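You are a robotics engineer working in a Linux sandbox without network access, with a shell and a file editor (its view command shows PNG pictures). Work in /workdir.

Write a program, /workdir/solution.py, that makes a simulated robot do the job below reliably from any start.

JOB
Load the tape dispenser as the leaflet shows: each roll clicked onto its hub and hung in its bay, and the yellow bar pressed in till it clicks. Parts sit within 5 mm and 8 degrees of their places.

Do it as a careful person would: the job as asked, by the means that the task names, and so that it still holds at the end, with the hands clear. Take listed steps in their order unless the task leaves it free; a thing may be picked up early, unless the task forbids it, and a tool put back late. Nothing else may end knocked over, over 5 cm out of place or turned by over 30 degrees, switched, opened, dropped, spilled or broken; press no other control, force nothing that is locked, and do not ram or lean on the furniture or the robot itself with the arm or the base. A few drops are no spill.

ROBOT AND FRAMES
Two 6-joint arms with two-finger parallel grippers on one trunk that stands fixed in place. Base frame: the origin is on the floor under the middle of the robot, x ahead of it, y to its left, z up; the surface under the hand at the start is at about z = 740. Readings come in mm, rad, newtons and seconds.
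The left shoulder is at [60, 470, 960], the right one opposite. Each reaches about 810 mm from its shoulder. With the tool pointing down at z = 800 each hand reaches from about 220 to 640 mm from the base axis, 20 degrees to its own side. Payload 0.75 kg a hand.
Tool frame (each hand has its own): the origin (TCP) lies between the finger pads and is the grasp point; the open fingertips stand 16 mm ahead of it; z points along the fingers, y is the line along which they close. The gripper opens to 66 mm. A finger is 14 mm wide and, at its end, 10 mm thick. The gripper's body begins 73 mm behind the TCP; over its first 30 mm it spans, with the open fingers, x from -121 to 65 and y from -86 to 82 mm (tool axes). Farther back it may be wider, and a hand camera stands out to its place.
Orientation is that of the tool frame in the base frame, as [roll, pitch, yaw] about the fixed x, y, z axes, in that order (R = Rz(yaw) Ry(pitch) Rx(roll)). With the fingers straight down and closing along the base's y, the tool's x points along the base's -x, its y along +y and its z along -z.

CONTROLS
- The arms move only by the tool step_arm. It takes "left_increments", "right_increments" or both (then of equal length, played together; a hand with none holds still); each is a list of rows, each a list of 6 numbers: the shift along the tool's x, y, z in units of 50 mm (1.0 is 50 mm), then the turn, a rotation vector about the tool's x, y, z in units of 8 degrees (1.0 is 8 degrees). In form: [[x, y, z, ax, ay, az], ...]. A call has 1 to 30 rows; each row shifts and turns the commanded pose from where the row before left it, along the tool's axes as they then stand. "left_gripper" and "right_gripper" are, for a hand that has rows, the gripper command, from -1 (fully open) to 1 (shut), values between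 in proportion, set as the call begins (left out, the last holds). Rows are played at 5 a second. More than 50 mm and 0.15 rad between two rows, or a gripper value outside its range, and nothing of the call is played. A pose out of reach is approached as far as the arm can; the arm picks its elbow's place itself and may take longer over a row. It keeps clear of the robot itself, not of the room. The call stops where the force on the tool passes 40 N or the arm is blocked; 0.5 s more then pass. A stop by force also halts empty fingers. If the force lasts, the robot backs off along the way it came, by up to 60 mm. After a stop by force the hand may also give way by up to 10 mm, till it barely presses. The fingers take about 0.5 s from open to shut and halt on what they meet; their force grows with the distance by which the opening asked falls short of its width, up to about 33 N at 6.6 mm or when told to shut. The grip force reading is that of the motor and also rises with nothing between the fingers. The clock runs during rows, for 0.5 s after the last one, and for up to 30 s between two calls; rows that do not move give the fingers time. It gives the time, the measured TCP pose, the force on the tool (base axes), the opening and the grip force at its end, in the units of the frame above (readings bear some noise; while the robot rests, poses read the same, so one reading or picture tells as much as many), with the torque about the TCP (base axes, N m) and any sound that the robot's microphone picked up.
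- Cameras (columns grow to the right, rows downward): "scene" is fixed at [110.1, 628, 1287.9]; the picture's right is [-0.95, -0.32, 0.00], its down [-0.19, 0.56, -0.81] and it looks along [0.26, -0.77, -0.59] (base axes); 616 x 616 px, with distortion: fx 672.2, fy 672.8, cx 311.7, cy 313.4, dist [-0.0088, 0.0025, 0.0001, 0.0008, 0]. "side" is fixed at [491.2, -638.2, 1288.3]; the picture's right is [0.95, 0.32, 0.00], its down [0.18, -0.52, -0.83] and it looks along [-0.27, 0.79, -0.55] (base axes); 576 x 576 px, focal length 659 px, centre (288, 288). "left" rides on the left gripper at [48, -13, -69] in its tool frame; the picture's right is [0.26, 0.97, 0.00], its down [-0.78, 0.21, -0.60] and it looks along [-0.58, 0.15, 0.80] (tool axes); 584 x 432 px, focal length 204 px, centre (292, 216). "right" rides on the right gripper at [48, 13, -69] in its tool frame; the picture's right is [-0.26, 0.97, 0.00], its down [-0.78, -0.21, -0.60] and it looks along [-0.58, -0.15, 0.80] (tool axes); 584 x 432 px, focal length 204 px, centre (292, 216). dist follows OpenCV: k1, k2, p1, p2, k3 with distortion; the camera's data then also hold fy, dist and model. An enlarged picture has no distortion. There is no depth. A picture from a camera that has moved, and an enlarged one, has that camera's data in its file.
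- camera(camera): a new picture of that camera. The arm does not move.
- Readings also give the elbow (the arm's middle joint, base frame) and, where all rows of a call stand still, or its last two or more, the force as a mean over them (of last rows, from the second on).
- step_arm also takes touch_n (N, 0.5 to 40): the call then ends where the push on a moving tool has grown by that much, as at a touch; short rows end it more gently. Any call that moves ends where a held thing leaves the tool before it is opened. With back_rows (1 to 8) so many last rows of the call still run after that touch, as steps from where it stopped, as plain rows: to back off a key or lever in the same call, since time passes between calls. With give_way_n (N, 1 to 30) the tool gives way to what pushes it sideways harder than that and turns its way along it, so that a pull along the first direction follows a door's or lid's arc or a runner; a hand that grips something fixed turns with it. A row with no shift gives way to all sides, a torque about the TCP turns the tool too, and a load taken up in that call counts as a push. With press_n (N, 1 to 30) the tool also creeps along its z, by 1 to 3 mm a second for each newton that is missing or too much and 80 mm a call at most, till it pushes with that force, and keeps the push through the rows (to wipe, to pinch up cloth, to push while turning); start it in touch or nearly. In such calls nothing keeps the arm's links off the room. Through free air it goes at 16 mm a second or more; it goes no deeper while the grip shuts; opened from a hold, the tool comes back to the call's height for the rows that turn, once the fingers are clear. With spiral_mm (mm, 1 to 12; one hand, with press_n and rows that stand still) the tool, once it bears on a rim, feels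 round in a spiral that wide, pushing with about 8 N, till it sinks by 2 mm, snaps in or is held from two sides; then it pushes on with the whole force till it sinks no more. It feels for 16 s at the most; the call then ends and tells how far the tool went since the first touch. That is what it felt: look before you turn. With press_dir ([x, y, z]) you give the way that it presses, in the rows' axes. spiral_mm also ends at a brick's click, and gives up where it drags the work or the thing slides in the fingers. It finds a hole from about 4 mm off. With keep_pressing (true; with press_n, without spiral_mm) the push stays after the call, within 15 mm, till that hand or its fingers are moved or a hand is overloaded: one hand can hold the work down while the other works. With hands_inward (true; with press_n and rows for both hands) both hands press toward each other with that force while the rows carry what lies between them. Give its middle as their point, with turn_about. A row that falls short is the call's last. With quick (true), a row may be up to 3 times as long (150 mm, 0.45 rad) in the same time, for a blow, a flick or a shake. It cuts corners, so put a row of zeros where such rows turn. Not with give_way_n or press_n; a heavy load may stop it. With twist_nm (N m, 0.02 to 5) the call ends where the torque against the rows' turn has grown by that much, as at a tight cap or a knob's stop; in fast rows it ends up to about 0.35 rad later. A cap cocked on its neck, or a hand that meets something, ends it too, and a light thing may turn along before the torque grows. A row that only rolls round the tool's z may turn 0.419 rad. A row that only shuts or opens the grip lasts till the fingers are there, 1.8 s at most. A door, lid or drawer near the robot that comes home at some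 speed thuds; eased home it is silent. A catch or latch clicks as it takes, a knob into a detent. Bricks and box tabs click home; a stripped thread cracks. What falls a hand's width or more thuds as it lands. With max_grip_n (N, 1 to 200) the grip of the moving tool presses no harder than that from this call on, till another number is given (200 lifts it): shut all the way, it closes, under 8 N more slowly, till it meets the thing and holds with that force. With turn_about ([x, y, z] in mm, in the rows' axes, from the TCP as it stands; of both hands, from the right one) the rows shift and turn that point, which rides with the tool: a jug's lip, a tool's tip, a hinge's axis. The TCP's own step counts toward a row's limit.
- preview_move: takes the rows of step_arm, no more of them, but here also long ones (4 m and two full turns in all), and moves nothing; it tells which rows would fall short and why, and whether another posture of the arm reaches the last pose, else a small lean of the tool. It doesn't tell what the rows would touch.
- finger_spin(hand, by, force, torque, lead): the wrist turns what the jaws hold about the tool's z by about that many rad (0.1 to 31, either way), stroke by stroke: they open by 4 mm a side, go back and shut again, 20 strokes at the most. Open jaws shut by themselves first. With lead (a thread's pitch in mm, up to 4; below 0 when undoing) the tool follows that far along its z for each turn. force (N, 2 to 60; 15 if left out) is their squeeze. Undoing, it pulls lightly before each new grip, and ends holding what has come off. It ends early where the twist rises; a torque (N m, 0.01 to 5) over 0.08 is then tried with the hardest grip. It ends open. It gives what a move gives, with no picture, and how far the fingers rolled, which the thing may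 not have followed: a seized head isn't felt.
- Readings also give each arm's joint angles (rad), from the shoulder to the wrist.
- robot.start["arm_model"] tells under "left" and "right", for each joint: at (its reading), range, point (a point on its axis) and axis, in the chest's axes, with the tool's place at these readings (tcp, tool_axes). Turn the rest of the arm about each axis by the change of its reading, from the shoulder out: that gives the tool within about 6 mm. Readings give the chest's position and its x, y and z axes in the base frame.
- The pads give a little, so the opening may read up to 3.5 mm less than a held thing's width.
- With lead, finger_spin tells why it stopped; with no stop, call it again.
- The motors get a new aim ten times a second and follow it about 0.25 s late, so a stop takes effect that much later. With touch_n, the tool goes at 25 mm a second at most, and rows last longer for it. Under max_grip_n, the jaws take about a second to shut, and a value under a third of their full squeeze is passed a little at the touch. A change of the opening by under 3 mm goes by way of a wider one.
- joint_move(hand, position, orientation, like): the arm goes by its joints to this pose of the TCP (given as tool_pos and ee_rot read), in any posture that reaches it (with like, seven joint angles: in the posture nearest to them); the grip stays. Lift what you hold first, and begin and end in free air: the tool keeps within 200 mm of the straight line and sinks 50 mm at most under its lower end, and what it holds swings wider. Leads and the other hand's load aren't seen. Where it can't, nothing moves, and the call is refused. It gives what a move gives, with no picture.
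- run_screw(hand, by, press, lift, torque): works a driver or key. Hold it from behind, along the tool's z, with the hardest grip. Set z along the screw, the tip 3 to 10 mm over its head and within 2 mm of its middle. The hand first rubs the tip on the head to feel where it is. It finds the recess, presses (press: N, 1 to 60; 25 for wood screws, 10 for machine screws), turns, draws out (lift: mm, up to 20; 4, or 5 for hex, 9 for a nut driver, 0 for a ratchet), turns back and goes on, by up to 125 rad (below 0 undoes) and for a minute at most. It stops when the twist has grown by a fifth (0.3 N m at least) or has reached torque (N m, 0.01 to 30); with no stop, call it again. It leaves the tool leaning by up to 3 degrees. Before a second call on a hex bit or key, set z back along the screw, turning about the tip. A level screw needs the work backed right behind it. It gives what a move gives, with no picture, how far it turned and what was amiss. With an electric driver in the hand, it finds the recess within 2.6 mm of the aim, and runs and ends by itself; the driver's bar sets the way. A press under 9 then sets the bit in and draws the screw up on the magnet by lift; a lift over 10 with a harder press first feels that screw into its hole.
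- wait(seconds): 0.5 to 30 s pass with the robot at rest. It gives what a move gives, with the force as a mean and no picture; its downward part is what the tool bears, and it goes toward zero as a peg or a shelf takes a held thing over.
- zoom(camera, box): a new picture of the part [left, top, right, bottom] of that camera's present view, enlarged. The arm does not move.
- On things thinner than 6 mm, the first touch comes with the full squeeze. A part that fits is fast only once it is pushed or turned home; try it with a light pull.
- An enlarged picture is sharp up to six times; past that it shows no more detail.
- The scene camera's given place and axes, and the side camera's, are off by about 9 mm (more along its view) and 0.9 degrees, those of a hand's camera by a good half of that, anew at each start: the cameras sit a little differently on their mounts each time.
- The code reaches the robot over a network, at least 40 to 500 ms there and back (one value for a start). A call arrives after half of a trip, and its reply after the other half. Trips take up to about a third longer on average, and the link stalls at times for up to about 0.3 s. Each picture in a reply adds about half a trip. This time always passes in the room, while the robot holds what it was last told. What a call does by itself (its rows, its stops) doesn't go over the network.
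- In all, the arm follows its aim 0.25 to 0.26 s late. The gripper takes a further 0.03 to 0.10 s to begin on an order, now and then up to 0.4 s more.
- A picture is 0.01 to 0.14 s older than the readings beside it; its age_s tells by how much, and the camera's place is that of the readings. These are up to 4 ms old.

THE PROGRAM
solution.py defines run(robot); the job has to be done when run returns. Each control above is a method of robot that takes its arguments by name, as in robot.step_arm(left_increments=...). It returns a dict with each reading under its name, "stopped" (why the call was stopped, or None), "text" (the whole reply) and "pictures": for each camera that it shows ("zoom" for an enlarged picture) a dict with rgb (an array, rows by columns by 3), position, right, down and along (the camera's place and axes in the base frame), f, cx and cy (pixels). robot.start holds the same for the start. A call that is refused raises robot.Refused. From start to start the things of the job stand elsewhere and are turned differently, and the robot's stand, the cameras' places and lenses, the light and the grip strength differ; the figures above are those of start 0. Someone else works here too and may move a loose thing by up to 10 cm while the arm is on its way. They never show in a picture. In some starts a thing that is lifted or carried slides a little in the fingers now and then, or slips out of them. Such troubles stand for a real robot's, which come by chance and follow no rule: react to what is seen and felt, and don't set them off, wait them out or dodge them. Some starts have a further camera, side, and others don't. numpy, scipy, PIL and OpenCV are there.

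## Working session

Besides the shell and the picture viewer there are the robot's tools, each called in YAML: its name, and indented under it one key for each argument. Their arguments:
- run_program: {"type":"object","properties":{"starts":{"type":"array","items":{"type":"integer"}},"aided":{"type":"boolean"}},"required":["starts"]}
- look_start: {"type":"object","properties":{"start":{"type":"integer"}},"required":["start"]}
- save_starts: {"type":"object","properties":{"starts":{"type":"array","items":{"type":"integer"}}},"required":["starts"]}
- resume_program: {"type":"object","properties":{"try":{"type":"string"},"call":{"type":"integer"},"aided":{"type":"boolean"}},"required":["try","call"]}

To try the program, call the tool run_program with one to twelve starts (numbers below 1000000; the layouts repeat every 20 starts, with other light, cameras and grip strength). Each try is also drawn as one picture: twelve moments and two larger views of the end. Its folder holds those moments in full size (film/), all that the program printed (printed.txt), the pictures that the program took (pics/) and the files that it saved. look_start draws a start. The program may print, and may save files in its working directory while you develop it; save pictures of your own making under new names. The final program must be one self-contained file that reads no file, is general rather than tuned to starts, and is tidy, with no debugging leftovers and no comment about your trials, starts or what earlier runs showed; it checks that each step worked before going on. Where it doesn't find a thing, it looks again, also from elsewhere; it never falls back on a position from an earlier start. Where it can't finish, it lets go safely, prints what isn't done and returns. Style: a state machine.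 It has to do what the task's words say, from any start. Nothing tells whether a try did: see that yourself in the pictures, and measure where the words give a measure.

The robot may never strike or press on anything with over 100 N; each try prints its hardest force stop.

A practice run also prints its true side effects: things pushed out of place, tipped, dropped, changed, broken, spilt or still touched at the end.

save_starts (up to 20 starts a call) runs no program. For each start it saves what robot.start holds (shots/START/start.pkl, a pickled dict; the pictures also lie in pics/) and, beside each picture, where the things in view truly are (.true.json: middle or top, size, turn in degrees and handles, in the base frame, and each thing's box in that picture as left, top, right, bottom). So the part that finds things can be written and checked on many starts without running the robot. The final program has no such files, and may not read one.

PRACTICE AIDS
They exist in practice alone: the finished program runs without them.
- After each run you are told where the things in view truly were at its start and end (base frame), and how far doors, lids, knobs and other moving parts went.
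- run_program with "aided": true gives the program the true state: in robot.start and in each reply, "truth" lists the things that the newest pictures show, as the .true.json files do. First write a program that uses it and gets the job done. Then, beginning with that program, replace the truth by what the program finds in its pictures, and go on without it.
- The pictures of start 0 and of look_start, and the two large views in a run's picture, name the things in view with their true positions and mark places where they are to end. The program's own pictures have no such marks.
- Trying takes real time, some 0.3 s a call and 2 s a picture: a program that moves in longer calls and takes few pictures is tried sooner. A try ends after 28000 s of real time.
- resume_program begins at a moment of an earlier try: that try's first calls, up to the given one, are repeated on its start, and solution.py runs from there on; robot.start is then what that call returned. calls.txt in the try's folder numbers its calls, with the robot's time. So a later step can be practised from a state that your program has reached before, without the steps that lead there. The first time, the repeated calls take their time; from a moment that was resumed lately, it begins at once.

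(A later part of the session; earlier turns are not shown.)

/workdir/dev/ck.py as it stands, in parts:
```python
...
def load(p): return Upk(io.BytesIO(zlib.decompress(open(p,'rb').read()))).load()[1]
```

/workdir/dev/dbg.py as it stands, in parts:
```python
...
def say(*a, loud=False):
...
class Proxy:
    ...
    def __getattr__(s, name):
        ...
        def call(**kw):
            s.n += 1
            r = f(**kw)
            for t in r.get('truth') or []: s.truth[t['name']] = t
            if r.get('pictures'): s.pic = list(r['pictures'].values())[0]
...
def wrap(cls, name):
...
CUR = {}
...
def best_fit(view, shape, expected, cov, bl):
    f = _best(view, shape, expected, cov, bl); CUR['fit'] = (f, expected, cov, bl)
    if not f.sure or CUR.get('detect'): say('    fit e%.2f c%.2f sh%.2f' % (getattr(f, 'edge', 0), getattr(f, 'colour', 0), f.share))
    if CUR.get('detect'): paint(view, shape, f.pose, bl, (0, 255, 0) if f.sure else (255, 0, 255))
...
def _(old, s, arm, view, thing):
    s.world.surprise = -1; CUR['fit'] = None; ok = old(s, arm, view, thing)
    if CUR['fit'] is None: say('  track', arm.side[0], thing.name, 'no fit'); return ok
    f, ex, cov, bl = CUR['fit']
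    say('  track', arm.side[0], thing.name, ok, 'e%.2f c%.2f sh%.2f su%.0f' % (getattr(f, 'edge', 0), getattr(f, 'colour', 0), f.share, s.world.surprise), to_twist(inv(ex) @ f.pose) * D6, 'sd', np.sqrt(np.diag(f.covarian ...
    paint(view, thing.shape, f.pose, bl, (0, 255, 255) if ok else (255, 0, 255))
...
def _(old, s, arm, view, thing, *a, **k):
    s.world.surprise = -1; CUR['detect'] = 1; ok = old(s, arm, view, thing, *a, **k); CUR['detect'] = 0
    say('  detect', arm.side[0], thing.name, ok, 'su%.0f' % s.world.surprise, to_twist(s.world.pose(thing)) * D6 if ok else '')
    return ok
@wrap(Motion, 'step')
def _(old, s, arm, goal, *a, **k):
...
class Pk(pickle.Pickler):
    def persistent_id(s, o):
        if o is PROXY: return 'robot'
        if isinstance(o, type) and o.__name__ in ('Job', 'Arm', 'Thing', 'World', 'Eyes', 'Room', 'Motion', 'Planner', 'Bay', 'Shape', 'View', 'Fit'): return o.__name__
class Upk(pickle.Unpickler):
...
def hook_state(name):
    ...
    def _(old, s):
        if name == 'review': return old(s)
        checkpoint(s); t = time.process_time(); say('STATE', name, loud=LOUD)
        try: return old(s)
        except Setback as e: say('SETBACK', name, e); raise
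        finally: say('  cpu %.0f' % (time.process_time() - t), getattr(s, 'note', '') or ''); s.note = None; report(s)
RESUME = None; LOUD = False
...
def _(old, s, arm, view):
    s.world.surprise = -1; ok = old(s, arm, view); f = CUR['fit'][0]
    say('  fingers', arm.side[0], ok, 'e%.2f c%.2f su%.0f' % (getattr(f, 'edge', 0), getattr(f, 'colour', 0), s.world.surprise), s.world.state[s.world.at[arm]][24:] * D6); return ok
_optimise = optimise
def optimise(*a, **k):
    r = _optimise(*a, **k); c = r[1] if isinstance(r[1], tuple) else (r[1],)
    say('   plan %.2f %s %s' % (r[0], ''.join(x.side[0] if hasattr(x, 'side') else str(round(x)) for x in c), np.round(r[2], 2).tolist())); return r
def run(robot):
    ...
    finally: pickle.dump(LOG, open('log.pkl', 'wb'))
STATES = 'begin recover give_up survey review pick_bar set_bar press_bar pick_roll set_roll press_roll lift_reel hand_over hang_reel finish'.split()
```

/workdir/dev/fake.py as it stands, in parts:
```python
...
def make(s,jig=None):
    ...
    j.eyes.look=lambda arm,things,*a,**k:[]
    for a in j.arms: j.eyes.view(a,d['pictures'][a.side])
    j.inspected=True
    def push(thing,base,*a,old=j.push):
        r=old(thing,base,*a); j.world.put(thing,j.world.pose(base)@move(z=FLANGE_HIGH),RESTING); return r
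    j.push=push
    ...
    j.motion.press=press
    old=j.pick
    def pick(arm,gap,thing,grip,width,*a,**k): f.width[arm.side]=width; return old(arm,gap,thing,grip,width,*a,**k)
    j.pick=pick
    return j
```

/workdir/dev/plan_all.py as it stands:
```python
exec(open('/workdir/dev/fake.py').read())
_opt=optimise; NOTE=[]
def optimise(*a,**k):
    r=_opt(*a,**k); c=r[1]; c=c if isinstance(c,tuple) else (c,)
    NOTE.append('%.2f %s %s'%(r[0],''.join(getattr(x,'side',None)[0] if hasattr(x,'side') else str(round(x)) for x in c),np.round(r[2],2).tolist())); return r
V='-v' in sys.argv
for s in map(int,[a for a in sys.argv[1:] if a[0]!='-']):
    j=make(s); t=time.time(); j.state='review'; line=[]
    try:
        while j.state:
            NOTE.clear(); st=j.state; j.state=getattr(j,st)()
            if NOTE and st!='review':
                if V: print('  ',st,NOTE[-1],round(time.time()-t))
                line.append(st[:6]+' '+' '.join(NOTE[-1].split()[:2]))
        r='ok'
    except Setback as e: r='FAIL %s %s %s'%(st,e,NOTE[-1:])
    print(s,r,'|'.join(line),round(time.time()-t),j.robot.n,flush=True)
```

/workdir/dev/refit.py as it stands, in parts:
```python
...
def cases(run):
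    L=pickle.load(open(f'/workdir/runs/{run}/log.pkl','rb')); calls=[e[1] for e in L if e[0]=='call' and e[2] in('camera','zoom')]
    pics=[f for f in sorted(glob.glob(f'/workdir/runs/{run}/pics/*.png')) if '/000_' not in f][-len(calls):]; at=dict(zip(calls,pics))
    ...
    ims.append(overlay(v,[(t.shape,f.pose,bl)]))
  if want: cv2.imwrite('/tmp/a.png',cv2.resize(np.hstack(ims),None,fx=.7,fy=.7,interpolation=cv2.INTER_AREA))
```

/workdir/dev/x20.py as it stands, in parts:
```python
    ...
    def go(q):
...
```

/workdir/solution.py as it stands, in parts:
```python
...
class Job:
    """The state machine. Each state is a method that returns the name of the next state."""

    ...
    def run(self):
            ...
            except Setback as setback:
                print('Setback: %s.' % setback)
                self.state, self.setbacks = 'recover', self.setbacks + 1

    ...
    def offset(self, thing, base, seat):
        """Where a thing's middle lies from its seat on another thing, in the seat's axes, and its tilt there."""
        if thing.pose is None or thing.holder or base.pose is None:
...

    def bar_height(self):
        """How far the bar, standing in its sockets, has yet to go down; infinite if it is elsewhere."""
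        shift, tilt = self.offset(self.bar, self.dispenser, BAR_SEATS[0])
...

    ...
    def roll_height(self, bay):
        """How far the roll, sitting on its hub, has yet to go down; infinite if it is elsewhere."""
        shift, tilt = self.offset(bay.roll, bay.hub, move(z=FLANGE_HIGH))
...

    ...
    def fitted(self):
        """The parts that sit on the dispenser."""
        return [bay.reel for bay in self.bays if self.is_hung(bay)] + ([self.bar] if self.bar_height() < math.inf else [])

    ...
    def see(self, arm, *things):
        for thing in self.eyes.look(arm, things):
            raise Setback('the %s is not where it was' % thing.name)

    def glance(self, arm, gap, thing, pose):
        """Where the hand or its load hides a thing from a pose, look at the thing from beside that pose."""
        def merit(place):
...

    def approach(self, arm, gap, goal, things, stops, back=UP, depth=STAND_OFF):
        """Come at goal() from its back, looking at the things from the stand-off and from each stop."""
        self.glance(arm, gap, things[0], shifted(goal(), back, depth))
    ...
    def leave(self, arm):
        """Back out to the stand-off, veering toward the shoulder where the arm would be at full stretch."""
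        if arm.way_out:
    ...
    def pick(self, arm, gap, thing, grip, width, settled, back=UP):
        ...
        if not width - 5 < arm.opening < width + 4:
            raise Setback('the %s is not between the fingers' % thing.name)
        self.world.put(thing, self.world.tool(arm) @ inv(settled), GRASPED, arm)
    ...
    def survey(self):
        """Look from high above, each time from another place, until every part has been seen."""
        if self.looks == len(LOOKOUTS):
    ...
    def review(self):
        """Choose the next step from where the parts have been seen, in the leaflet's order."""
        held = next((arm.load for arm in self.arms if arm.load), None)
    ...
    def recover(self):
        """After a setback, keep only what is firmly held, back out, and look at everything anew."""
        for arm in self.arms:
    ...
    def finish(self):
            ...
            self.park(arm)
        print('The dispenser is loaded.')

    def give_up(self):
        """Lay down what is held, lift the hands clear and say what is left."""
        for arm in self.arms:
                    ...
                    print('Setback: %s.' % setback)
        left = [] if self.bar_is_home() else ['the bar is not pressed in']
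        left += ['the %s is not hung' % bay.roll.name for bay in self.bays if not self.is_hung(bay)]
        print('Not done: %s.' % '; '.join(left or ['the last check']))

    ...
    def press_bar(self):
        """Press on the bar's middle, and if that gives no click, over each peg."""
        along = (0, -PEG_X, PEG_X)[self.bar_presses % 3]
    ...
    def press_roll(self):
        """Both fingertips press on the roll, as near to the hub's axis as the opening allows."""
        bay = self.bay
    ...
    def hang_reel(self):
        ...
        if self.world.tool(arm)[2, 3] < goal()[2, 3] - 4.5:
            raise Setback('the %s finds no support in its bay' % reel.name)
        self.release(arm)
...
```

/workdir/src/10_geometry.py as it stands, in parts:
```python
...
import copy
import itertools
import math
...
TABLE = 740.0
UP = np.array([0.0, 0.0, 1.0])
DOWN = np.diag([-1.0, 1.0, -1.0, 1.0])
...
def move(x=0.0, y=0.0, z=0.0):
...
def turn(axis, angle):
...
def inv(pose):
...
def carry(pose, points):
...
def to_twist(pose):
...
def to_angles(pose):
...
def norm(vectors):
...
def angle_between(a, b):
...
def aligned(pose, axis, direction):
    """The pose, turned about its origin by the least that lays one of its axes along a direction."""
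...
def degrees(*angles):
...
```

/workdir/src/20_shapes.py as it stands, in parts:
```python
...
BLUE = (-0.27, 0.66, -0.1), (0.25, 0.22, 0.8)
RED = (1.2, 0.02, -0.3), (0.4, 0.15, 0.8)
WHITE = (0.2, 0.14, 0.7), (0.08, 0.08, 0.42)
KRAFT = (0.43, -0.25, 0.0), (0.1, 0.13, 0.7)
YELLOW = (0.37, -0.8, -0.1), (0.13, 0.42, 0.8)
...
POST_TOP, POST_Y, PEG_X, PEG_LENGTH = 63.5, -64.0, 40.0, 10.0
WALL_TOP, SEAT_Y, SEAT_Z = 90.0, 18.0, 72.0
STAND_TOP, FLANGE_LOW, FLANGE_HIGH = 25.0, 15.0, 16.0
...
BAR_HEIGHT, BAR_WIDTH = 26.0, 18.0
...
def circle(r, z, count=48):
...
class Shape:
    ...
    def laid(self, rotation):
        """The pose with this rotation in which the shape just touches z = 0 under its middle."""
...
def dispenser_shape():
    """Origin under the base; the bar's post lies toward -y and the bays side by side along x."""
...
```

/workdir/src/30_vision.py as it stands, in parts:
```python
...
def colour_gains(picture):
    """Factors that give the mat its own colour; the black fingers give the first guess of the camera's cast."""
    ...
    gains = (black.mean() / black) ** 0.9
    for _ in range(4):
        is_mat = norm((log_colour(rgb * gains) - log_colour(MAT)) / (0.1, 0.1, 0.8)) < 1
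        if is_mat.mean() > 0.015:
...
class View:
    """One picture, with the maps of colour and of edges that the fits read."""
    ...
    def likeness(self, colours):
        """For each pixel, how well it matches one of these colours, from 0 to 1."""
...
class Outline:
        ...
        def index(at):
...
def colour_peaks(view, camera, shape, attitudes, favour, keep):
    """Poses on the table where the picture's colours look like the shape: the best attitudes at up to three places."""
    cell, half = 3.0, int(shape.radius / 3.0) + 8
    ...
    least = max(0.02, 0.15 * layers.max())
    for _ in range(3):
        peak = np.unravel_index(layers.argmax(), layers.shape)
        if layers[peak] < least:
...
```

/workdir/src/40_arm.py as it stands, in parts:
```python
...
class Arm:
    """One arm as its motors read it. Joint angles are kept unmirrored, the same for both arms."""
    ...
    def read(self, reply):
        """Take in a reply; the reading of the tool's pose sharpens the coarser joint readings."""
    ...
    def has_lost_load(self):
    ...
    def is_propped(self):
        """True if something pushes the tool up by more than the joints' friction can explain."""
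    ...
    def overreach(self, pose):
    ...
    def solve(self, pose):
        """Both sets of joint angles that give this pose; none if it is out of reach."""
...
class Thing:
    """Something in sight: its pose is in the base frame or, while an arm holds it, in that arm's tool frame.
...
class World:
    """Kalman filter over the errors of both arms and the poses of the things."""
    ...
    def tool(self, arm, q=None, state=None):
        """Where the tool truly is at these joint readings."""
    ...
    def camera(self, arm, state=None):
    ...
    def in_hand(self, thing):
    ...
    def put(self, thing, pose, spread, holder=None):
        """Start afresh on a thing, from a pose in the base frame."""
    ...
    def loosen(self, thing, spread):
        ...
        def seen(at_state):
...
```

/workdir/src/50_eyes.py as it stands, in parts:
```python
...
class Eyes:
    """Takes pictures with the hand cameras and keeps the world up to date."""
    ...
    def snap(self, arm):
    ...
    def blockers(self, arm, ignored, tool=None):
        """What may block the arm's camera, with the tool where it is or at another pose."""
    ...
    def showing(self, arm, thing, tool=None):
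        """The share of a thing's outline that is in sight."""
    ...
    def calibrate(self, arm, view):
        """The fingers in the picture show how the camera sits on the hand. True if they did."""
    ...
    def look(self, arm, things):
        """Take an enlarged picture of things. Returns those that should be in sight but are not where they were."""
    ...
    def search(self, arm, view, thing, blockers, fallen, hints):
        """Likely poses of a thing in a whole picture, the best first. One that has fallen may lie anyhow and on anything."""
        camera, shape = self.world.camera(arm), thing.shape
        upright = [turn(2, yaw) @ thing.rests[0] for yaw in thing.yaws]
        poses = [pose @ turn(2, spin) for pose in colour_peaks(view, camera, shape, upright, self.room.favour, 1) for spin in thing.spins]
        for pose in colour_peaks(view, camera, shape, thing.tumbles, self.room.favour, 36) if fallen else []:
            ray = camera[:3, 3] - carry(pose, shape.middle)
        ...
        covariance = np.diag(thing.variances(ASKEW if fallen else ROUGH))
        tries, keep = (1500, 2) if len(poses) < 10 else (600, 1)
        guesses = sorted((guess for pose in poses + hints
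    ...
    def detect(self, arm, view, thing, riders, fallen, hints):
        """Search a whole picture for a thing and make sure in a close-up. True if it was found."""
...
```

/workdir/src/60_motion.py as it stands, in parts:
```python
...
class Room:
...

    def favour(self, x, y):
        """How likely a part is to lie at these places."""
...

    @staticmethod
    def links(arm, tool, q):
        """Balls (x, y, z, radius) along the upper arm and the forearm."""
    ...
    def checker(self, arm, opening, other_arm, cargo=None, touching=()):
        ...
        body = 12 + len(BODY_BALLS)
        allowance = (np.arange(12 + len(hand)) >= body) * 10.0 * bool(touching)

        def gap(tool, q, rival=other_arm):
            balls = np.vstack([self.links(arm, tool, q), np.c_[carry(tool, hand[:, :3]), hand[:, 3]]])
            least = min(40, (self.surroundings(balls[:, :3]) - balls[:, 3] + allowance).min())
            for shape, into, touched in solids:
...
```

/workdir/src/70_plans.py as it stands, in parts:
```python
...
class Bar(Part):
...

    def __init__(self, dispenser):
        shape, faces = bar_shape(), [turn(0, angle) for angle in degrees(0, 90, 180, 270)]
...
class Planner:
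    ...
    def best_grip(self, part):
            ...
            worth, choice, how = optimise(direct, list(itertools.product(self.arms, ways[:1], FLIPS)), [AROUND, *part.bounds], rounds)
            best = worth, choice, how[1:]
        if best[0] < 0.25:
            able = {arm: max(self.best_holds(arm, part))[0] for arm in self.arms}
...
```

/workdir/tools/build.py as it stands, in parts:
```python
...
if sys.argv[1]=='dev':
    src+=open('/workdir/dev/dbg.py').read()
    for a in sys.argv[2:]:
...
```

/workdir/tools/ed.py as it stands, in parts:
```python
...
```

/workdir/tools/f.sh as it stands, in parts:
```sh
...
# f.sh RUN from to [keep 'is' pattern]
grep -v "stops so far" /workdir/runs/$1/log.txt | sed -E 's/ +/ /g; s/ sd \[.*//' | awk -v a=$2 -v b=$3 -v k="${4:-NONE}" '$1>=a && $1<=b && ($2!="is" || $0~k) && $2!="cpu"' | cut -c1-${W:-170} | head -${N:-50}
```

```bash
cd /workdir && python - <<'E'
exec(open('/workdir/tools/ed.py').read())
sub('src/70_plans.py','''            best = worth, choice, how[1:]
''','''            best = (worth, choice, how[1:]) if worth + choice[1].cost(*how[1:]) > 0 else best
''')
sub('src/60_motion.py',"allowance = (np.arange(12 + len(hand)) >= body) * 10.0 * bool(touching)","leniency = 1 + 2.0 * (np.arange(12 + len(hand)) >= body) * bool(touching)")
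sub('src/60_motion.py',"(self.surroundings(balls[:, :3]) - balls[:, 3] + allowance).min()","((self.surroundings(balls[:, :3]) - balls[:, 3]) * leniency).min()")
E
cat > src/80_job.py <<'E'
# ---------------------------------------------------------------- the job

LOOKOUTS = ((10, -50), (30, 50), (90, -90), (90, 90), (-50, -150), (-50, 150), (60, -190), (60, 190), (-80, -20), (-80, 20))
MOST_STEPS, MOST_SETBACKS, MOST_FUMBLES = 160, 24, 3


class Job:
    """The state machine. Each state is a method that returns the name of the next state."""

    def __init__(self, robot):
        self.robot = robot
        self.arms = [Arm(side, robot.start) for side in ('left', 'right')]
        self.dispenser = Thing('dispenser', dispenser_shape(), [move()], degrees(0, 45, 90, 135), degrees(*range(0, 360, 12)))
        self.bar = Bar(self.dispenser)
        self.bays = [Bay('white', 'narrow', 49, 24, (WHITE, BLUE), self.dispenser, -36.5, 1),
                     Bay('kraft', 'wide', 51, 36, (KRAFT, RED), self.dispenser, 30.5, -1)]
        self.things = [self.dispenser, self.bar] + [thing for bay in self.bays for thing in (bay.roll, bay.hub, bay.reel)]
        fingers = Thing('fingers', None, [], FLIPS)
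        self.world = World(self.arms, self.things + [fingers])
        self.room = Room(self.world, self.arms, self.things)
        self.eyes = Eyes(robot, self.world, self.room, fingers)
        self.motion = Motion(robot, self.world, self.room, self.arms)
        self.parked = {arm: arm.solve(move(340, 400 * arm.outward, 1080) @ DOWN)[0] for arm in self.arms}
        self.planner = Planner(self.world, self.room, self.arms, self.parked)
        self.state, self.steps, self.setbacks, self.fumbles = 'begin', 0, 0, 0
        self.unseen, self.doubtful, self.looks, self.inspected = self.parts(), [], 0, False
        self.bay, self.part, self.attempt = None, None, None
        self.bar_clicked, self.bar_presses = False, 0

    def run(self):
        while self.state:
            self.steps += 1
            if self.steps > MOST_STEPS or self.setbacks > MOST_SETBACKS:
                self.state = 'give_up'
            try:
                self.state = getattr(self, self.state)()
            except self.troubles() as trouble:
                print('Setback: %s.' % trouble)
                self.state, self.setbacks = 'recover', self.setbacks + 1

    def troubles(self):
        return Setback, self.robot.Refused, np.linalg.LinAlgError

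    # ------------------------------------------------------------ how things stand

    def parts(self):
        return [self.dispenser] + [thing for bay in self.bays for thing in bay.parts] + [self.bar]

    def offset(self, thing, base, seat):
        """Where a thing's middle lies from its seat on another thing, in the seat's axes, and its tilt there."""
        if thing.pose is None or thing.holder or base.pose is None:
            return np.full(3, math.inf), math.inf
        pose = inv(self.world.pose(base) @ seat) @ self.world.pose(thing)
        return carry(pose, thing.shape.middle) - thing.shape.middle, angle_between(pose[:3, 2], UP)

    def bar_height(self):
        """How far the bar, standing in its sockets, has yet to go down; infinite if it is elsewhere."""
        shift, tilt = self.offset(self.bar, self.dispenser, BAR_SEATS[0])
        return shift[2] if norm(shift[:2]) < 3.5 and tilt < 0.12 and -5 < shift[2] < PEG_LENGTH - 1 else math.inf

    def bar_is_home(self):
        return self.bar_height() < (3.0 if self.bar_clicked or self.bar_presses > 2 else -5.0)

    def roll_height(self, bay):
        """How far the roll, sitting on its hub, has yet to go down; infinite if it is elsewhere."""
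        shift, tilt = self.offset(bay.roll, bay.hub, move(z=FLANGE_HIGH))
        return shift[2] if norm(shift[:2]) < 7 and tilt < 0.25 and -4 < shift[2] < bay.roll.width + 3 else math.inf

    def is_hung(self, bay):
        shift, tilt = self.offset(bay.reel, self.dispenser, bay.reel.seat())
        return norm(shift) < 4.5 and tilt < 0.12

    def fitted(self):
        """The parts that sit on the dispenser."""
        return [bay.reel for bay in self.bays if self.is_hung(bay)] + ([self.bar] if self.bar_height() < math.inf else [])

    def can_place(self, arm):
        if arm.way is not self.part.ways[0]:
            return False
        worth = self.planner.best_place(arm, self.part)[0]
        return worth > 0.25 or worth > max(self.planner.best_holds(self.planner.other(arm), self.part))[0] - 0.4

    # ------------------------------------------------------------ small steps

    def park(self, arm):
        if not self.planner.is_parked(arm):
            self.motion.travel(arm, self.parked[arm])

    def see(self, arm, *things):
        for thing in self.eyes.look(arm, things):
            raise Setback('the %s is not where it was' % thing.name)

    def glance(self, arm, gap, thing, pose):
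        """Where the hand or its load hides a thing from a pose, look at the thing from beside that pose."""
        def merit(place):
            reach = self.planner.rate(arm, gap, place, UP, 0)[0]
            return min(self.eyes.showing(arm, thing, place), 0.55, 2 * reach) - norm(place[:3, 3] - pose[:3, 3]) / 600
        if self.eyes.showing(arm, thing, pose) < 1.5 * ENOUGH_SHOWING:
            places = [move(r * math.cos(a), r * math.sin(a), 25) @ pose for r in (45, 80) for a in degrees(*range(0, 360, 30))]
            self.motion.travel(arm, self.planner.entry(arm, gap, max(places, key=merit), UP, 0))
            self.see(arm, thing)

    def approach(self, arm, gap, goal, things, stops, back=UP, depth=STAND_OFF):
        """Come at goal() from its back, looking at the things from the stand-off and from each stop."""
        self.attempt = goal()
        self.glance(arm, gap, things[0], shifted(goal(), back, depth))
        self.motion.travel(arm, self.planner.entry(arm, gap, goal(), back, depth))
        arm.way_out = back, self.world.tool(arm)[:3, 3] @ back
        self.see(arm, *things)
        for distance in stops:
            self.motion.glide(arm, shifted(goal(), back, distance))
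            self.see(arm, *things)

    def leave(self, arm):
        """Back out to the stand-off, veering toward the shoulder where the arm would be at full stretch."""
        if arm.way_out:
            (back, level), tool = arm.way_out, self.world.tool(arm)
            goal = shifted(tool, back, level - tool[:3, 3] @ back)
            inward = (arm.shoulder - goal[:3, 3]) / norm(arm.shoulder - goal[:3, 3])
            excess = arm.overreach(goal @ inv(tool) @ arm.pose(arm.q)) + 15
            self.motion.glide(arm, shifted(goal, inward, max(excess, 0)), 20.0, 8.0)
            arm.way_out = None

    def lift(self, arm):
        """Lift the load; where something overhangs it, first draw it out sideways."""
        points = carry(self.world.pose(arm.load), arm.load.shape.hull)

        def merit(shift):
            return min(3, *(self.room.leeway(arm.load, points + shift + UP * h) for h in range(2, 60, 6))) - norm(shift) / 10
        shift = max([np.zeros(3)] + [np.array(point) for r in (6, 12, 20) for point in circle(r, 2, 12)], key=merit)
        if shift.any() and points[:, 2].min() < TABLE + 8:
            self.motion.glide(arm, move(*shift) @ self.world.tool(arm), 10.0)
        arm.way_out = UP, self.world.tool(arm)[2, 3] + STAND_OFF
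        self.leave(arm)

    def grasp(self, arm, gap, way, flip, how):
        part, grip = self.part, way.grip(flip, *how)

        def goal():
            return self.world.pose(part) @ grip
        self.motion.grip(arm, way.width + SPARE)
        self.approach(arm, gap, goal, [part], (26,), (self.world.pose(part) @ way.at(how[1]))[:3, 2])
        self.motion.settle(arm, goal(), 1.7)
        self.motion.grip(arm, 0)
        if not way.width - 5 < arm.opening < way.width + 4:
            raise Setback('the %s is not between the fingers' % part.name)
        self.world.put(part, self.world.tool(arm) @ inv(way.grip(flip, *how[:3])), GRASPED, arm)
        arm.load, arm.way, arm.hold, self.fumbles = part, way, arm.opening, 0

    def bring(self, stops):
        """Carry the held part to its base. Returns the arm and the function that gives the tool's goal."""
        part, arm = self.part, self.part.holder
        self.park(self.planner.other(arm))
        there = self.planner.best_place(arm, part)[1]
        gap = self.planner.checker(arm, arm.way.width + 13, touching=[part.base])

        def goal():
            return self.world.pose(part.base) @ part.goal(inv(self.world.in_hand(part)), there)
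        self.approach(arm, gap, goal, [part.base, part], stops, UP, part.stand_off)
        return arm, goal

    def release(self, arm):
        thing, arm.load = arm.load, None
        if thing.holder is arm:
            self.world.put(thing, self.world.pose(thing), GRASPED)
        self.motion.grip(arm, min(arm.opening + 13, WIDE_OPEN))

    def push(self, thing, opening, goal, force):
        """Press a thing down onto its base with the fingertips, at the best goal(flip, lean, around). True at a click."""
        planner = self.planner
        gaps = {arm: planner.checker(arm, opening, touching=[thing, thing.base]) for arm in self.arms}

        def merit(choice, lean, around):
            arm, flip = choice
            return planner.rate(arm, gaps[arm], goal(flip, lean, around))[0] - 0.3 * abs(lean) - 0.1 * planner.is_parked(arm)
        _, (arm, flip), how = optimise(merit, list(itertools.product(self.arms, FLIPS)), [(-0.8, 0.8), AROUND], 14)
        self.park(planner.other(arm))
        self.motion.grip(arm, opening)
        clicks = self.motion.clicks
        self.approach(arm, gaps[arm], lambda: goal(flip, *how), [thing], (20,))
        self.motion.settle(arm, shifted(goal(flip, *how), UP, 4), 2.0)
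        self.motion.step(arm, shifted(goal(flip, *how), UP, -1), 3.0, free=False)
        clicked = self.motion.clicks > clicks or self.motion.press(arm, force, 15)
        self.leave(arm)
        self.world.loosen(thing, GRASPED)
        self.see(arm, thing.base, thing)
        return clicked

    def lay_down(self, arm):
        """Set the load on a free patch of the table, the right way up if the grip allows it, and let go."""
        if arm.load is None:
            return
        part, room, planner = arm.load, self.room, self.planner
        gap, hold = planner.checker(arm, arm.opening + 13, touching=[part]), inv(self.world.in_hand(part))
        rests = [part.shape.laid(turn(0, angle)) for angle in degrees(0, 180, 90, 270)]

        def lying(k, x, y, yaw, spin):
            return move(x, y, TABLE + 1) @ turn(2, yaw) @ rests[k] @ turn(2, spin * part.round)

        def merit(k, *how):
            pose = lying(k, *how)
            worth = min(planner.rate(arm, gap, pose @ hold)[0], room.leeway(part, carry(pose, part.shape.hull)) / 40)
            return worth * (1, 0.8, 0.4, 0.4)[k] / (1 + abs(how[1]) / 600) if worth > 0 else worth
        _, k, how = optimise(merit, range(4), [(room.front + 65, room.back - 65), (room.right + 130, room.left - 55), AROUND, AROUND])
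        goal = lying(k, *how) @ hold
        self.park(planner.other(arm))
        self.motion.travel(arm, planner.entry(arm, gap, goal))
        arm.way_out = UP, self.world.tool(arm)[2, 3]
        for height in np.linspace(STAND_OFF, 0, 8)[1:]:
            if self.motion.step(arm, shifted(goal, UP, height)) > 5 and arm.is_propped():
                break
        self.release(arm)

    # ------------------------------------------------------------ states that look and decide

    def begin(self):
        for arm in self.arms:
            arm.calibrated = self.eyes.calibrate(arm, self.eyes.view(arm, self.robot.start['pictures'][arm.side]))
        return 'survey'

    def survey(self):
        """Look from high above, each time from another place, until every part has been seen."""
        if self.looks == 2 * len(LOOKOUTS):
            return 'give_up'
        middle = World.MIDDLE if self.dispenser.pose is None else self.world.pose(self.dispenser)
        target, self.looks = middle[:3, 3] + (*LOOKOUTS[self.looks % len(LOOKOUTS)], 0), self.looks + 1
        arm = self.arms[(self.looks + self.looks // len(LOOKOUTS)) % 2]
        arm = arm if arm.load is None else self.planner.other(arm)
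        self.park(self.planner.other(arm))
        self.motion.travel(arm, self.planner.viewpoint(arm, target, 420))
        view = self.eyes.snap(arm)
        arm.calibrated = arm.calibrated or self.eyes.calibrate(arm, view)
        for thing in self.parts():
            if thing.holder is None and self.spot(arm, view, thing):
                self.unseen, arm.placed = [other for other in self.unseen if other is not thing], True
            if not self.room.stands and all(bay.hub.pose is not None for bay in self.bays):
                self.room.mark_out([bay.hub for bay in self.bays])
        if self.unseen or not all(each.placed for each in self.arms):
            return 'survey'
        self.looks = 0
        return 'examine' if self.doubtful else 'review'

    def spot(self, arm, view, thing):
        """Look for a thing where it was, and then everywhere. True if it was seen."""
        if thing.pose is not None and self.eyes.showing(arm, thing) > 2 * ENOUGH_SHOWING and not self.eyes.look(arm, [thing]):
            return True
        if thing not in self.unseen:
            return False
        if thing.tumbles and self.looks > 3 and thing not in self.doubtful:
            self.doubtful.append(thing)
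        riders = self.fitted() if thing is self.dispenser else []
        return self.eyes.detect(arm, view, thing, riders, thing in self.doubtful, [] if thing.pose is None else [self.world.pose(thing)])

    def examine(self):
        """A part that may have fallen or been upset gets a look from close by, from the nearer arm first."""
        part = self.doubtful[0]
        middle = carry(self.world.pose(part), part.shape.middle)
        if self.bar_height() == math.inf if part is self.bar else not any(part is bay.reel and self.is_hung(bay) for bay in self.bays):
            for arm in sorted(self.arms, key=lambda each: norm(middle - each.shoulder)):
                self.park(self.planner.other(arm))
                self.motion.travel(arm, self.planner.viewpoint(arm, middle, 270))
                if self.eyes.examine(arm, part):
                    self.eyes.look(arm, [part.base])
                    break
            else:
                part.pose = None
                raise Setback('it is not clear how the %s lies' % part.name)
        self.doubtful.remove(part)
        return 'examine' if self.doubtful else 'review'

    def review(self):
        """Choose the next step from where the parts have been seen, in the leaflet's order."""
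        arm = next((arm for arm in self.arms if arm.load), None)
        if arm:
            if self.fumbles >= MOST_FUMBLES:
                return 'put_down'
            self.see(arm, self.part)
            return self.part.placing if self.can_place(arm) else 'hand_over'
        self.bay = bay = next((bay for bay in self.bays if not self.is_hung(bay)), None)
        if not self.bar_is_home():
            self.part = self.bar
            return 'press_bar' if self.bar_height() < math.inf else 'pick'
        if bay is None:
            return 'finish'
        self.part = bay.parts[-1]
        return 'press_roll' if self.roll_height(bay) < math.inf else 'pick'

    def recover(self):
        """After a setback, keep only what is firmly held, back out, and look at everything anew."""
        self.planner.failures += [] if self.attempt is None else [self.attempt]
        self.attempt = None
        for arm in self.arms:
            if arm.has_lost_load():
                if arm.load.holder is arm:
                    arm.load.pose = arm.load.holder = None
                arm.load = None
        self.unseen = [thing for thing in self.parts() if thing.holder is None]
        self.doubtful = [thing for thing in self.unseen if thing is self.part or thing in self.doubtful]
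        for arm in self.arms:
            if arm.load is None:
                self.motion.grip(arm, arm.asked or min(arm.opening + 13, WIDE_OPEN))
        for arm in self.arms:
            try:
                self.leave(arm)
            finally:
                arm.way_out = None
        self.fumbles += 1
        return 'survey'

    def finish(self):
        if not self.inspected:
            self.unseen, self.part, self.inspected = self.parts(), None, True
            return 'survey'
        for arm in self.arms:
            self.park(arm)
        print('The dispenser is loaded.')

    def give_up(self):
        """Lay down what is held, lift the hands clear and say what is left."""
        for arm in self.arms:
            for action in (self.leave, self.lay_down, self.lay_down, self.leave, self.park):
                try:
                    action(arm)
                except self.troubles() as trouble:
                    print('Setback: %s.' % trouble)
        left = [] if self.bar_is_home() else ['the bar is not pressed in']
        left += ['the %s is not hung' % bay.roll.name for bay in self.bays if not self.is_hung(bay)]
        print('Not done: %s.' % '; '.join(left or ['the last check']))

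    # ------------------------------------------------------------ states that handle any part

    def pick(self):
        arm, way, flip, how = self.planner.best_grip(self.part)
        self.park(self.planner.other(arm))
        self.grasp(arm, self.planner.checker(arm, way.width + SPARE, touching=[self.part]), way, flip, how)
        self.lift(arm)
        return 'review'

    def hand_over(self):
        """The other hand takes the part in the way that lets it be placed."""
        planner, part, way, giver = self.planner, self.part, self.part.ways[0], self.part.holder
        taker, held = planner.other(giver), inv(self.world.in_hand(part))
        holds = sorted(planner.best_holds(taker, part), reverse=True)
        giving = planner.checker(giver, giver.opening, carry(inv(held), part.shape.hull), [part])
        taking = planner.checker(taker, way.width + SPARE, touching=[part])

        def poses(hold, x, y, z, heading, rise, roll, where):
            take = move(x, y, z) @ turn(2, heading * taker.outward) @ turn(1, -rise) @ turn(0, roll) @ turn(1, -math.pi / 2)
            offered = take @ inv(way.grip(*hold[1:], where))
            return offered @ held, take, (offered @ way.at(where))[:3, 2]

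        def merit(hold, *how):
            give, take, back = poses(hold, *how)
            worth, q = planner.rate(giver, giving, give, -give[:3, 2], 50)
            balls = self.room.arm_balls(giver, give, giver.q if q is None else q, giver.opening)
            other = planner.rate(taker, lambda *at: taking(*at, balls), take, back)[0]
            if min(worth, other) <= 0:
                return min(worth, other) + 0.1 * (worth + other) - 0.2
            return min(worth, other) + 0.1 * (worth + other - give[2, 2] + 1) + (1080 - how[2]) / 2000
        worth, hold, how = optimise(merit, [hold for hold in holds if hold[0] > holds[0][0] - 0.2],
                                    [(self.room.front + 80, self.room.back - 80), (-250, 250), (900, 1080), (1.2, 3.0), (0, 1.0),
                                     AROUND, AROUND], 28)
        if worth <= 0:
            return 'put_down'
        give = poses(hold, *how)[0]
        self.park(taker)
        self.motion.travel(giver, planner.entry(giver, giving, give, UP, 0))
        self.see(giver, part)
        balls = self.room.arm_balls(giver, self.world.tool(giver), giver.q, giver.opening)
        self.grasp(taker, lambda *at: taking(*at, balls), way, hold[1], (hold[2], how[-1]))
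        taker.way_out, giver.way_out = None, (-give[:3, 2], 50 - self.world.tool(giver)[:3, 3] @ give[:3, 2])
        self.release(giver)
        self.leave(giver)
        return 'review'

    def put_down(self):
        """Where a hold is of no use, lay the part down and start afresh."""
        self.lay_down(self.part.holder)
        return 'recover'

    # ------------------------------------------------------------ states that fit the bar

    def set_bar(self):
        self.bar_clicked, self.bar_presses = False, 0
        arm, goal = self.bring((38, 20))
        clicks = self.motion.clicks
        self.motion.lower(arm, shifted(goal(), UP, 1), PEG_LENGTH - 1)
        self.bar_clicked = self.motion.clicks > clicks or self.motion.press(arm, 24, 8)
        if not self.bar_clicked:
            self.see(arm, self.dispenser)
        self.release(arm)
        self.leave(arm)
        self.see(arm, self.dispenser, self.bar)
        return 'review'

    def press_bar(self):
        """Press on the bar's middle, and if that gives no click, over each peg."""
        along = (0, -PEG_X, PEG_X)[self.bar_presses % 3]

        def goal(flip, lean, around):
            return self.world.pose(self.bar) @ move(along, 0, BAR_HEIGHT + 2) @ turn(2, around) @ pinch(lean, flip)
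        self.bar_clicked = self.push(self.bar, 2.0, goal, 30)
        self.bar_presses += 1
        return 'review'

    # ------------------------------------------------------------ states that fit a roll

    def set_roll(self):
        """Lower the roll over its hub as far as the fingers allow, and let it slide on."""
        bay, roll = self.bay, self.bay.roll
        arm, goal = self.bring((38,))
        depth = FLANGE_HIGH + roll.width - (inv(self.world.pose(bay.hub)) @ goal() @ self.world.in_hand(roll))[2, 3]
        bay.clicks, bay.presses = self.motion.clicks, 0
        self.motion.lower(arm, goal(), depth)
        self.see(arm, bay.hub)
        self.release(arm)
        self.world.put(roll, self.world.pose(bay.hub) @ move(z=FLANGE_HIGH + 4), (1, 1, 5, 0.03, 0.03, 0.03))
        self.leave(arm)
        self.see(arm, bay.hub, roll)
        return 'review'

    def press_roll(self):
        """Both fingertips press on the roll, as near to the hub's axis as the opening allows."""
        bay = self.bay

        def goal(flip, lean, around):
            return aligned(self.world.pose(bay.roll), 2, UP) @ turn(2, around) @ bay.roll.thumbs(lean, flip)
        if self.motion.clicks == bay.clicks:
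            self.push(bay.roll, WIDE_OPEN, goal, 30)
        bay.presses += 1
        if self.roll_height(bay) < 2.5 and (self.motion.clicks > bay.clicks or bay.presses > 2):
            self.world.put(bay.reel, self.world.pose(bay.hub), RESTING)
            bay.parts, bay.roll.pose, bay.hub.pose = [bay.reel], None, None
        bay.clicks = self.motion.clicks
        return 'review'

    def hang_reel(self):
        reel = self.part
        depth = WALL_TOP - SEAT_Z + reel.radius - 2
        arm, goal = self.bring((depth + 12,))
        self.motion.lower(arm, goal(), depth)
        self.motion.press(arm, 6, 5)
        if self.world.tool(arm)[2, 3] < goal()[2, 3] - 4.5:
            raise Setback('the %s finds no support in its bay' % reel.name)
        self.release(arm)
        self.leave(arm)
        self.see(arm, self.dispenser, reel)
        return 'review'


E
python - <<'E'
exec(open('/workdir/tools/ed.py').read())
sub('dev/fake.py',"""    def push(thing,base,*a,old=j.push):
        r=old(thing,base,*a); j.world.put(thing,j.world.pose(base)@move(z=FLANGE_HIGH),RESTING); return r""","""    def push(thing,*a,old=j.push):
        r=old(thing,*a); j.world.put(thing,j.world.pose(thing.base)@move(z=FLANGE_HIGH),RESTING); return r""")
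between('dev/fake.py',"    old=j.pick","    return j","""    old=j.grasp
    def grasp(arm,gap,way,*a,**k): f.width[arm.side]=way.width; return old(arm,gap,way,*a,**k)
    j.grasp=grasp
""")
open('/workdir/dev/plan_all.py','w').write('''exec(open('/workdir/dev/fake.py').read())
_opt=optimise; NOTE=[]
def lab(x): return x.side[0] if hasattr(x,'side') else 'w%d'%x.width if hasattr(x,'width') else '' if hasattr(x,'shape') and x.shape else str(round(x))
def optimise(*a,**k):
    r=_opt(*a,**k); c=r[1]; c=c if isinstance(c,tuple) else (c,)
    if len(a[2])>2: NOTE.append('%.2f %s %s'%(r[0],''.join(map(lab,c)),np.round(r[2],2).tolist()))
    return r
V='-v' in sys.argv
def play(s,j,upto=None):
    t=time.time(); j.state='review'; line=[]
    try:
        while j.state and len(line)<20:
            NOTE.clear(); st=j.state; j.state=getattr(j,st)()
            if j.state=='recover': j.state='review'; j.fumbles=0
            if st!='review':
                if V: print('  ',st,NOTE,round(time.time()-t))
                line.append(st[:6]+''.join(' '+' '.join(n.split()[:2]) for n in NOTE))
            if st==upto: break
        r='ok'
    except Setback as e: r='FAIL %s %s %s'%(st,e,NOTE[-1:])
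    print(s,r,'|'.join(line),round(time.time()-t),j.robot.n,flush=True)
if __name__=='__main__' and 'plan_all' in sys.argv[0]:
    for s in map(int,[a for a in sys.argv[1:] if a[0]!='-']): play(s,make(s))
''')
E
(python dev/plan_all.py -v 0 6 > /tmp/p1 2>&1 & python dev/plan_all.py 3 11 12 > /tmp/p2 2>&1; wait); cat /tmp/p1 /tmp/p2 | cut -c1-260
```

```text
   pick ['0.67 lw180 [-0.57, -0.21, -3.72, 0.03, 0.08, 0.0]'] 19
   set_bar [] 20
   pick ['1.00 lw110 [0.35, -0.0, -1.1, 0.0, 0.0, 0.0]'] 27
   set_roll [] 28
   press_roll [] 31
   pick ['0.92 lw120 [-0.0, 0.9, 0.0, 0.0, 0.0]'] 35
   hand_over ['1.45 100 [404.43, 27.21, 900.0, 2.17, 0.24, 1.73, -0.92]'] 48
   hang_reel [] 49
   pick ['1.00 rw130 [0.05, -0.0, 0.54, 0.0, 0.0, 0.0]'] 55
   set_roll [] 56
   press_roll [] 58
   pick ['0.93 rw123 [0.0, -0.87, 0.0, 0.0, 0.0]'] 63
   hand_over ['1.45 100 [340.42, -100.02, 901.37, 2.03, 0.17, 1.7, -3.38]'] 77
   hang_reel [] 79
The dispenser is loaded.
   finish [] 79
0 ok pick 0.67 lw180|set_ba|pick 1.00 lw110|set_ro|press_|pick 0.92 lw120|hand_o 1.45 100|hang_r|pick 1.00 rw130|set_ro|press_|pick 0.93 rw123|hand_o 1.45 100|hang_r|finish 79 239
   pick ['0.04 rw180 [-3.51, 0.3, 2.84, 1.86, 0.26, 0.13]', '0.05 rw180 [0.33, 3.72, 1.66, 0.15, -0.15]'] 20
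   set_bar [] 21
   pick ['0.87 lw110 [-0.76, 0.24, 3.98, 0.0, 0.0, 0.0]'] 26
   set_roll [] 26
   press_roll [] 28
   pick ['0.87 lw120 [-0.34, 0.94, 0.0, 0.0, 0.0]'] 31
   hand_over ['1.42 100 [490.69, 48.76, 910.38, 2.27, 0.1, 1.89, -0.11]'] 45
   hang_reel [] 47
   pick ['0.99 rw133 [-2.65, 0.0, 0.74, 0.0, 0.0, 0.0]'] 52
   set_roll [] 53
   press_roll [] 55
   pick ['0.45 rw123 [0.15, -1.05, 0.0, 0.0, 0.0]'] 59
   hand_over ['1.45 000 [440.0, -33.41, 902.38, 2.22, 0.03, 1.51, 3.56]'] 74
   hand_over ['1.38 100 [454.15, -15.08, 937.78, 1.48, 0.42, 0.29, -1.33]'] 88
   hang_reel [] 90
The dispenser is loaded.
   finish [] 91
6 ok pick 0.04 rw180 0.05 rw180|set_ba|pick 0.87 lw110|set_ro|press_|pick 0.87 lw120|hand_o 1.42 100|hang_r|pick 0.99 rw133|set_ro|press_|pick 0.45 rw123|hand_o 1.45 000|hand_o 1.38 100|hang_r|finish 91 260
The dispenser is loaded.
3 ok pick 0.90 lw180|set_ba|pick 0.99 lw110|set_ro|press_|pick 1.00 lw120|hand_o 1.46 130|hang_r|pick 1.00 rw130|set_ro|press_|pick 1.09 rw123|hand_o 1.43 130|hang_r|finish 83 238
The dispenser is loaded.
11 ok pick 0.53 lw183|set_ba|pick 0.99 lw110|set_ro|press_|pick 0.49 lw120|hand_o 1.46 030|hand_o 1.42 100|hang_r|pick 1.00 rw133|set_ro|press_|pick 1.06 rw123|hand_o 1.44 130|hang_r|finish 94 259
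The dispenser is loaded.
12 ok pick 0.66 lw180|set_ba|pick 1.00 lw110|set_ro|press_|pick 1.01 lw120|hand_o 1.45 130|hang_r|pick 1.00 rw133|set_ro|press_|pick 1.08 rw123|hand_o 1.44 100|hang_r|finish 73 241
```

```bash
cd /workdir && python - <<'E'
exec(open('/workdir/tools/ed.py').read())
sub('src/80_job.py',"return worth > 0.25 or worth > max(self.planner.best_holds(self.planner.other(arm), self.part))[0] - 0.4","""if worth > 0.25:
            return True
        other = max(self.planner.best_holds(self.planner.other(arm), self.part))[0]
        return worth > min(0.4 * other, other)""")
p='dev/dbg.py'
sub(p,"'Fit'): return","'Fit', 'Bar', 'Roll', 'Reel', 'Way'): return")
sub(p," su%.0f' % (getattr(f, 'edge', 0), getattr(f, 'colour', 0), f.share, s.world.surprise)","' % (getattr(f, 'edge', 0), getattr(f, 'colour', 0), f.share)")
sub(p,"ok, 'su%.0f' % s.world.surprise, to_twist(s.world.pose(thing)) * D6 if ok else '')","ok, where(s.world, thing) if ok else '')")
sub(p," su%.0f' % (getattr(f, 'edge', 0), getattr(f, 'colour', 0), s.world.surprise)","' % (getattr(f, 'edge', 0), getattr(f, 'colour', 0))")
sub(p,"s.world.surprise = -1; ","",0)
sub(p,"@wrap(Motion, 'step')","""def where(w, t): T = w.pose(t); return '%s %s' % (carry(T, t.shape.middle), np.degrees(to_angles(T)))
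@wrap(Eyes, 'examine')
def _(old, s, arm, thing):
    CUR['detect'] = 1; ok = old(s, arm, thing); CUR['detect'] = 0
    say('  examine', arm.side[0], thing.name, ok, where(s.world, thing) if ok else ''); return ok
@wrap(Motion, 'step')""")
sub(p,"""''.join(x.side[0] if hasattr(x, 'side') else str(round(x)) for x in c)""","""''.join(x.side[0] if hasattr(x, 'side') else 'w%d ' % x.width if hasattr(x, 'width') else '' if getattr(x, 'ndim', 0) else str(round(x)) for x in c)""")
sub(p,"        if name == 'review': return old(s)\n","""        if name == 'review':
            try: return old(s)
            except Setback as e: say('SETBACK', name, e); raise
""")
sub(p,"except Setback as e: say('SETBACK', name, e); raise\n        finally","except Exception as e: say('SETBACK', name, e); raise\n        finally")
sub(p,"survey review pick_bar set_bar press_bar pick_roll set_roll press_roll lift_reel hand_over","survey examine review pick put_down set_bar press_bar set_roll press_roll hand_over")
sub(p,"            r = f(**kw)\n","""            try: r = f(**kw)
            except s.Refused as e: s.n -= 1; say('  ! refused', name, e); raise
""")
E
cat > dev/srch.py <<'E'
# offline test of Eyes.search on the survey pictures of old runs (first survey, uncalibrated arms)
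exec(open('/workdir/dev/fake.py').read())
import os
def picture(p):
    d=json.load(open(p[:-4]+'.json')); d['rgb']=cv2.imread(p)[...,::-1]; return d
def shots(r):
    L=[x for x in pickle.load(open(r+'/log.pkl','rb')) if x[0]=='call']; last=None; out=[]
    for _,n,name,kw,rep in L:
        if name=='camera': out.append((n,kw['camera'],last))
        if 'left_joint angles' in rep: last=rep
    ps=sorted(p for p in glob.glob(r+'/pics/*_left.png')+glob.glob(r+'/pics/*_right.png') if '/000_' not in p)
    return [(n,h,rep,picture(p)) for (n,h,rep),p in zip(out,ps)]
if 'srch' in sys.argv[0]:
  for r in sys.argv[1:]:
    s=int(r.split('start')[1]); line=[]
    for n,h,rep,pic in shots('/workdir/runs/'+r)[:2]:
        j=make(s); true={t:j.world.pose(t) for t in j.parts()}
        for a in j.arms: a.read(rep)
        arm=j.arms[h=='right']; view=j.eyes.view(arm,pic); cam=j.world.camera(arm)
        for t in j.parts(): t.pose=None
        o=''
        for t in j.parts():
            c=j.eyes.search(arm,view,t,j.eyes.blockers(arm,[t]),False,[])[:3]
            ok=[norm(carry(cam@Z,t.shape.middle)-carry(true[t],t.shape.middle))<55 and (t.round or abs((cam@Z)[:3,0]@true[t][:3,0])>.95) for Z in c]
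            k=ok.index(True) if True in ok else -1; o+=str(k) if k>=0 else 'x' if c else '-'
            if k>=0: j.world.put(t,cam@c[k],RESTING)
        line.append(h[0]+o)
    print(r,*line,flush=True)
E
(python dev/srch.py 018_start{1,3,4,5,6,7} 017_start2 019_start{8,9,10} > /tmp/p1 2>&1 & python dev/srch.py 019_start{11..19} > /tmp/p2 2>&1; wait); cat /tmp/p1 /tmp/p2 | cut -c1-260
```

```text
018_start1 r0-000- l0000-0
018_start3 r00-000 l000-00
018_start4 r000000 l0000-0
018_start5 r0-0000 l0000-0
018_start6 r0-0000 l0000-0
018_start7 r000000 l0000-0
017_start2 r00-000 l0000-0
019_start8 r000000 l000000
019_start9 r000000 l000000
019_start10 r000000 l000000
019_start11 r000000 l000000
019_start12 r000000 l00000-
019_start13 r000000 l0000-0
019_start14 r000000 l0000-0
019_start15 r0-000- l0-0000
019_start16 r00-000 l000000
019_start17 r000000 l0000-0
019_start18 r000000 l000000
019_start19 r000000 l000000
```

```bash
cd /workdir && cat > /tmp/r.py <<'E'
exec(open('/workdir/dev/srch.py').read().replace("'srch' in","'zzz' in"))
ims=[]
for r,k in (('019_start12',1),('019_start15',0),('018_start1',0)):
    s=int(r.split('start')[1]); n,h,rep,pic=shots('/workdir/runs/'+r)[k]
    v=View(pic,colour_gains(pic)); L=v.likeness((YELLOW,))
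    ims.append(np.vstack([np.clip(v.rgb[:260,:,::-1],0,255).astype(np.uint8),np.dstack([(L[:260]*255).astype(np.uint8)]*3)]))
cv2.imwrite('/tmp/a.png',np.hstack(ims))
E
python /tmp/r.py
```

```text
(no output)
```

View /tmp/a.png

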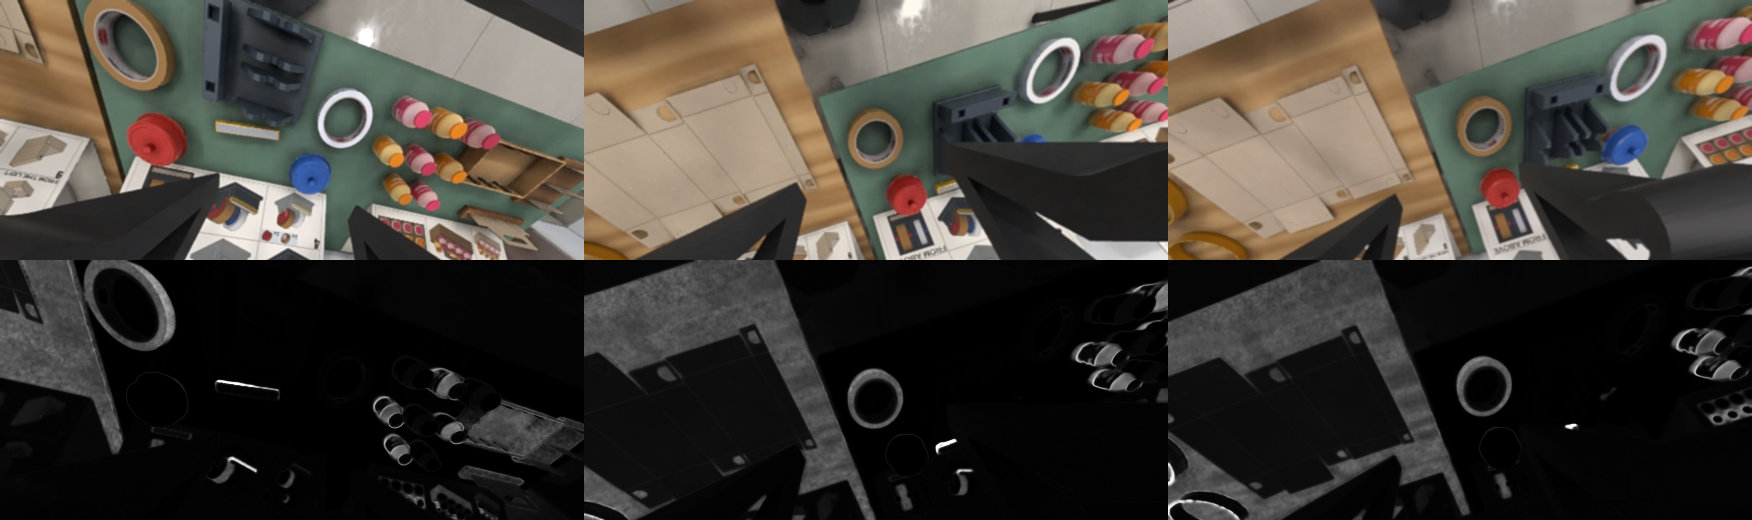

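```bash
cd /workdir && python - <<'E'
exec(open('/workdir/tools/ed.py').read())
between('src/60_motion.py','    def favour(','    @staticmethod\n    def links','''    def favour(self, thing, x, y):
        """How likely a thing is to lie at these places."""
        free = (y < self.left) & (y > self.right + 75)
        for other in self.things:
            if other is not thing and other.round and other.pose is not None and other.holder is None:
                middle = carry(self.world.pose(other), other.shape.middle)
                free &= np.hypot(x - middle[0], y - middle[1]) > other.shape.radius + 6
        return (x < self.back + 15) * np.where(free, 1.0, 0.3)

''')
sub('src/50_eyes.py',"        camera, shape = self.world.camera(arm), thing.shape\n        upright","        camera, shape, favour = self.world.camera(arm), thing.shape, functools.partial(self.room.favour, thing)\n        upright")
sub('src/50_eyes.py',"upright, self.room.favour, 1)","upright, favour, 1)")
sub('src/50_eyes.py',"thing.tumbles, self.room.favour, 36)","thing.tumbles, favour, 30)")
sub('src/10_geometry.py',"import itertools","import functools\nimport itertools")
sub('src/30_vision.py',"    for _ in range(3):\n        peak","    for _ in range(4):\n        peak")
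sub('src/30_vision.py',"at up to three places","at up to four places")
sub('src/50_eyes.py',"len(poses) < 10","len(poses) < 5")
E
python dev/srch.py 019_start12 019_start17 018_start3
python tools/build.py dev
```

```text
019_start12 r000000 l000000
019_start17 r000000 l0000-0
018_start3 r00-000 l000-00
```

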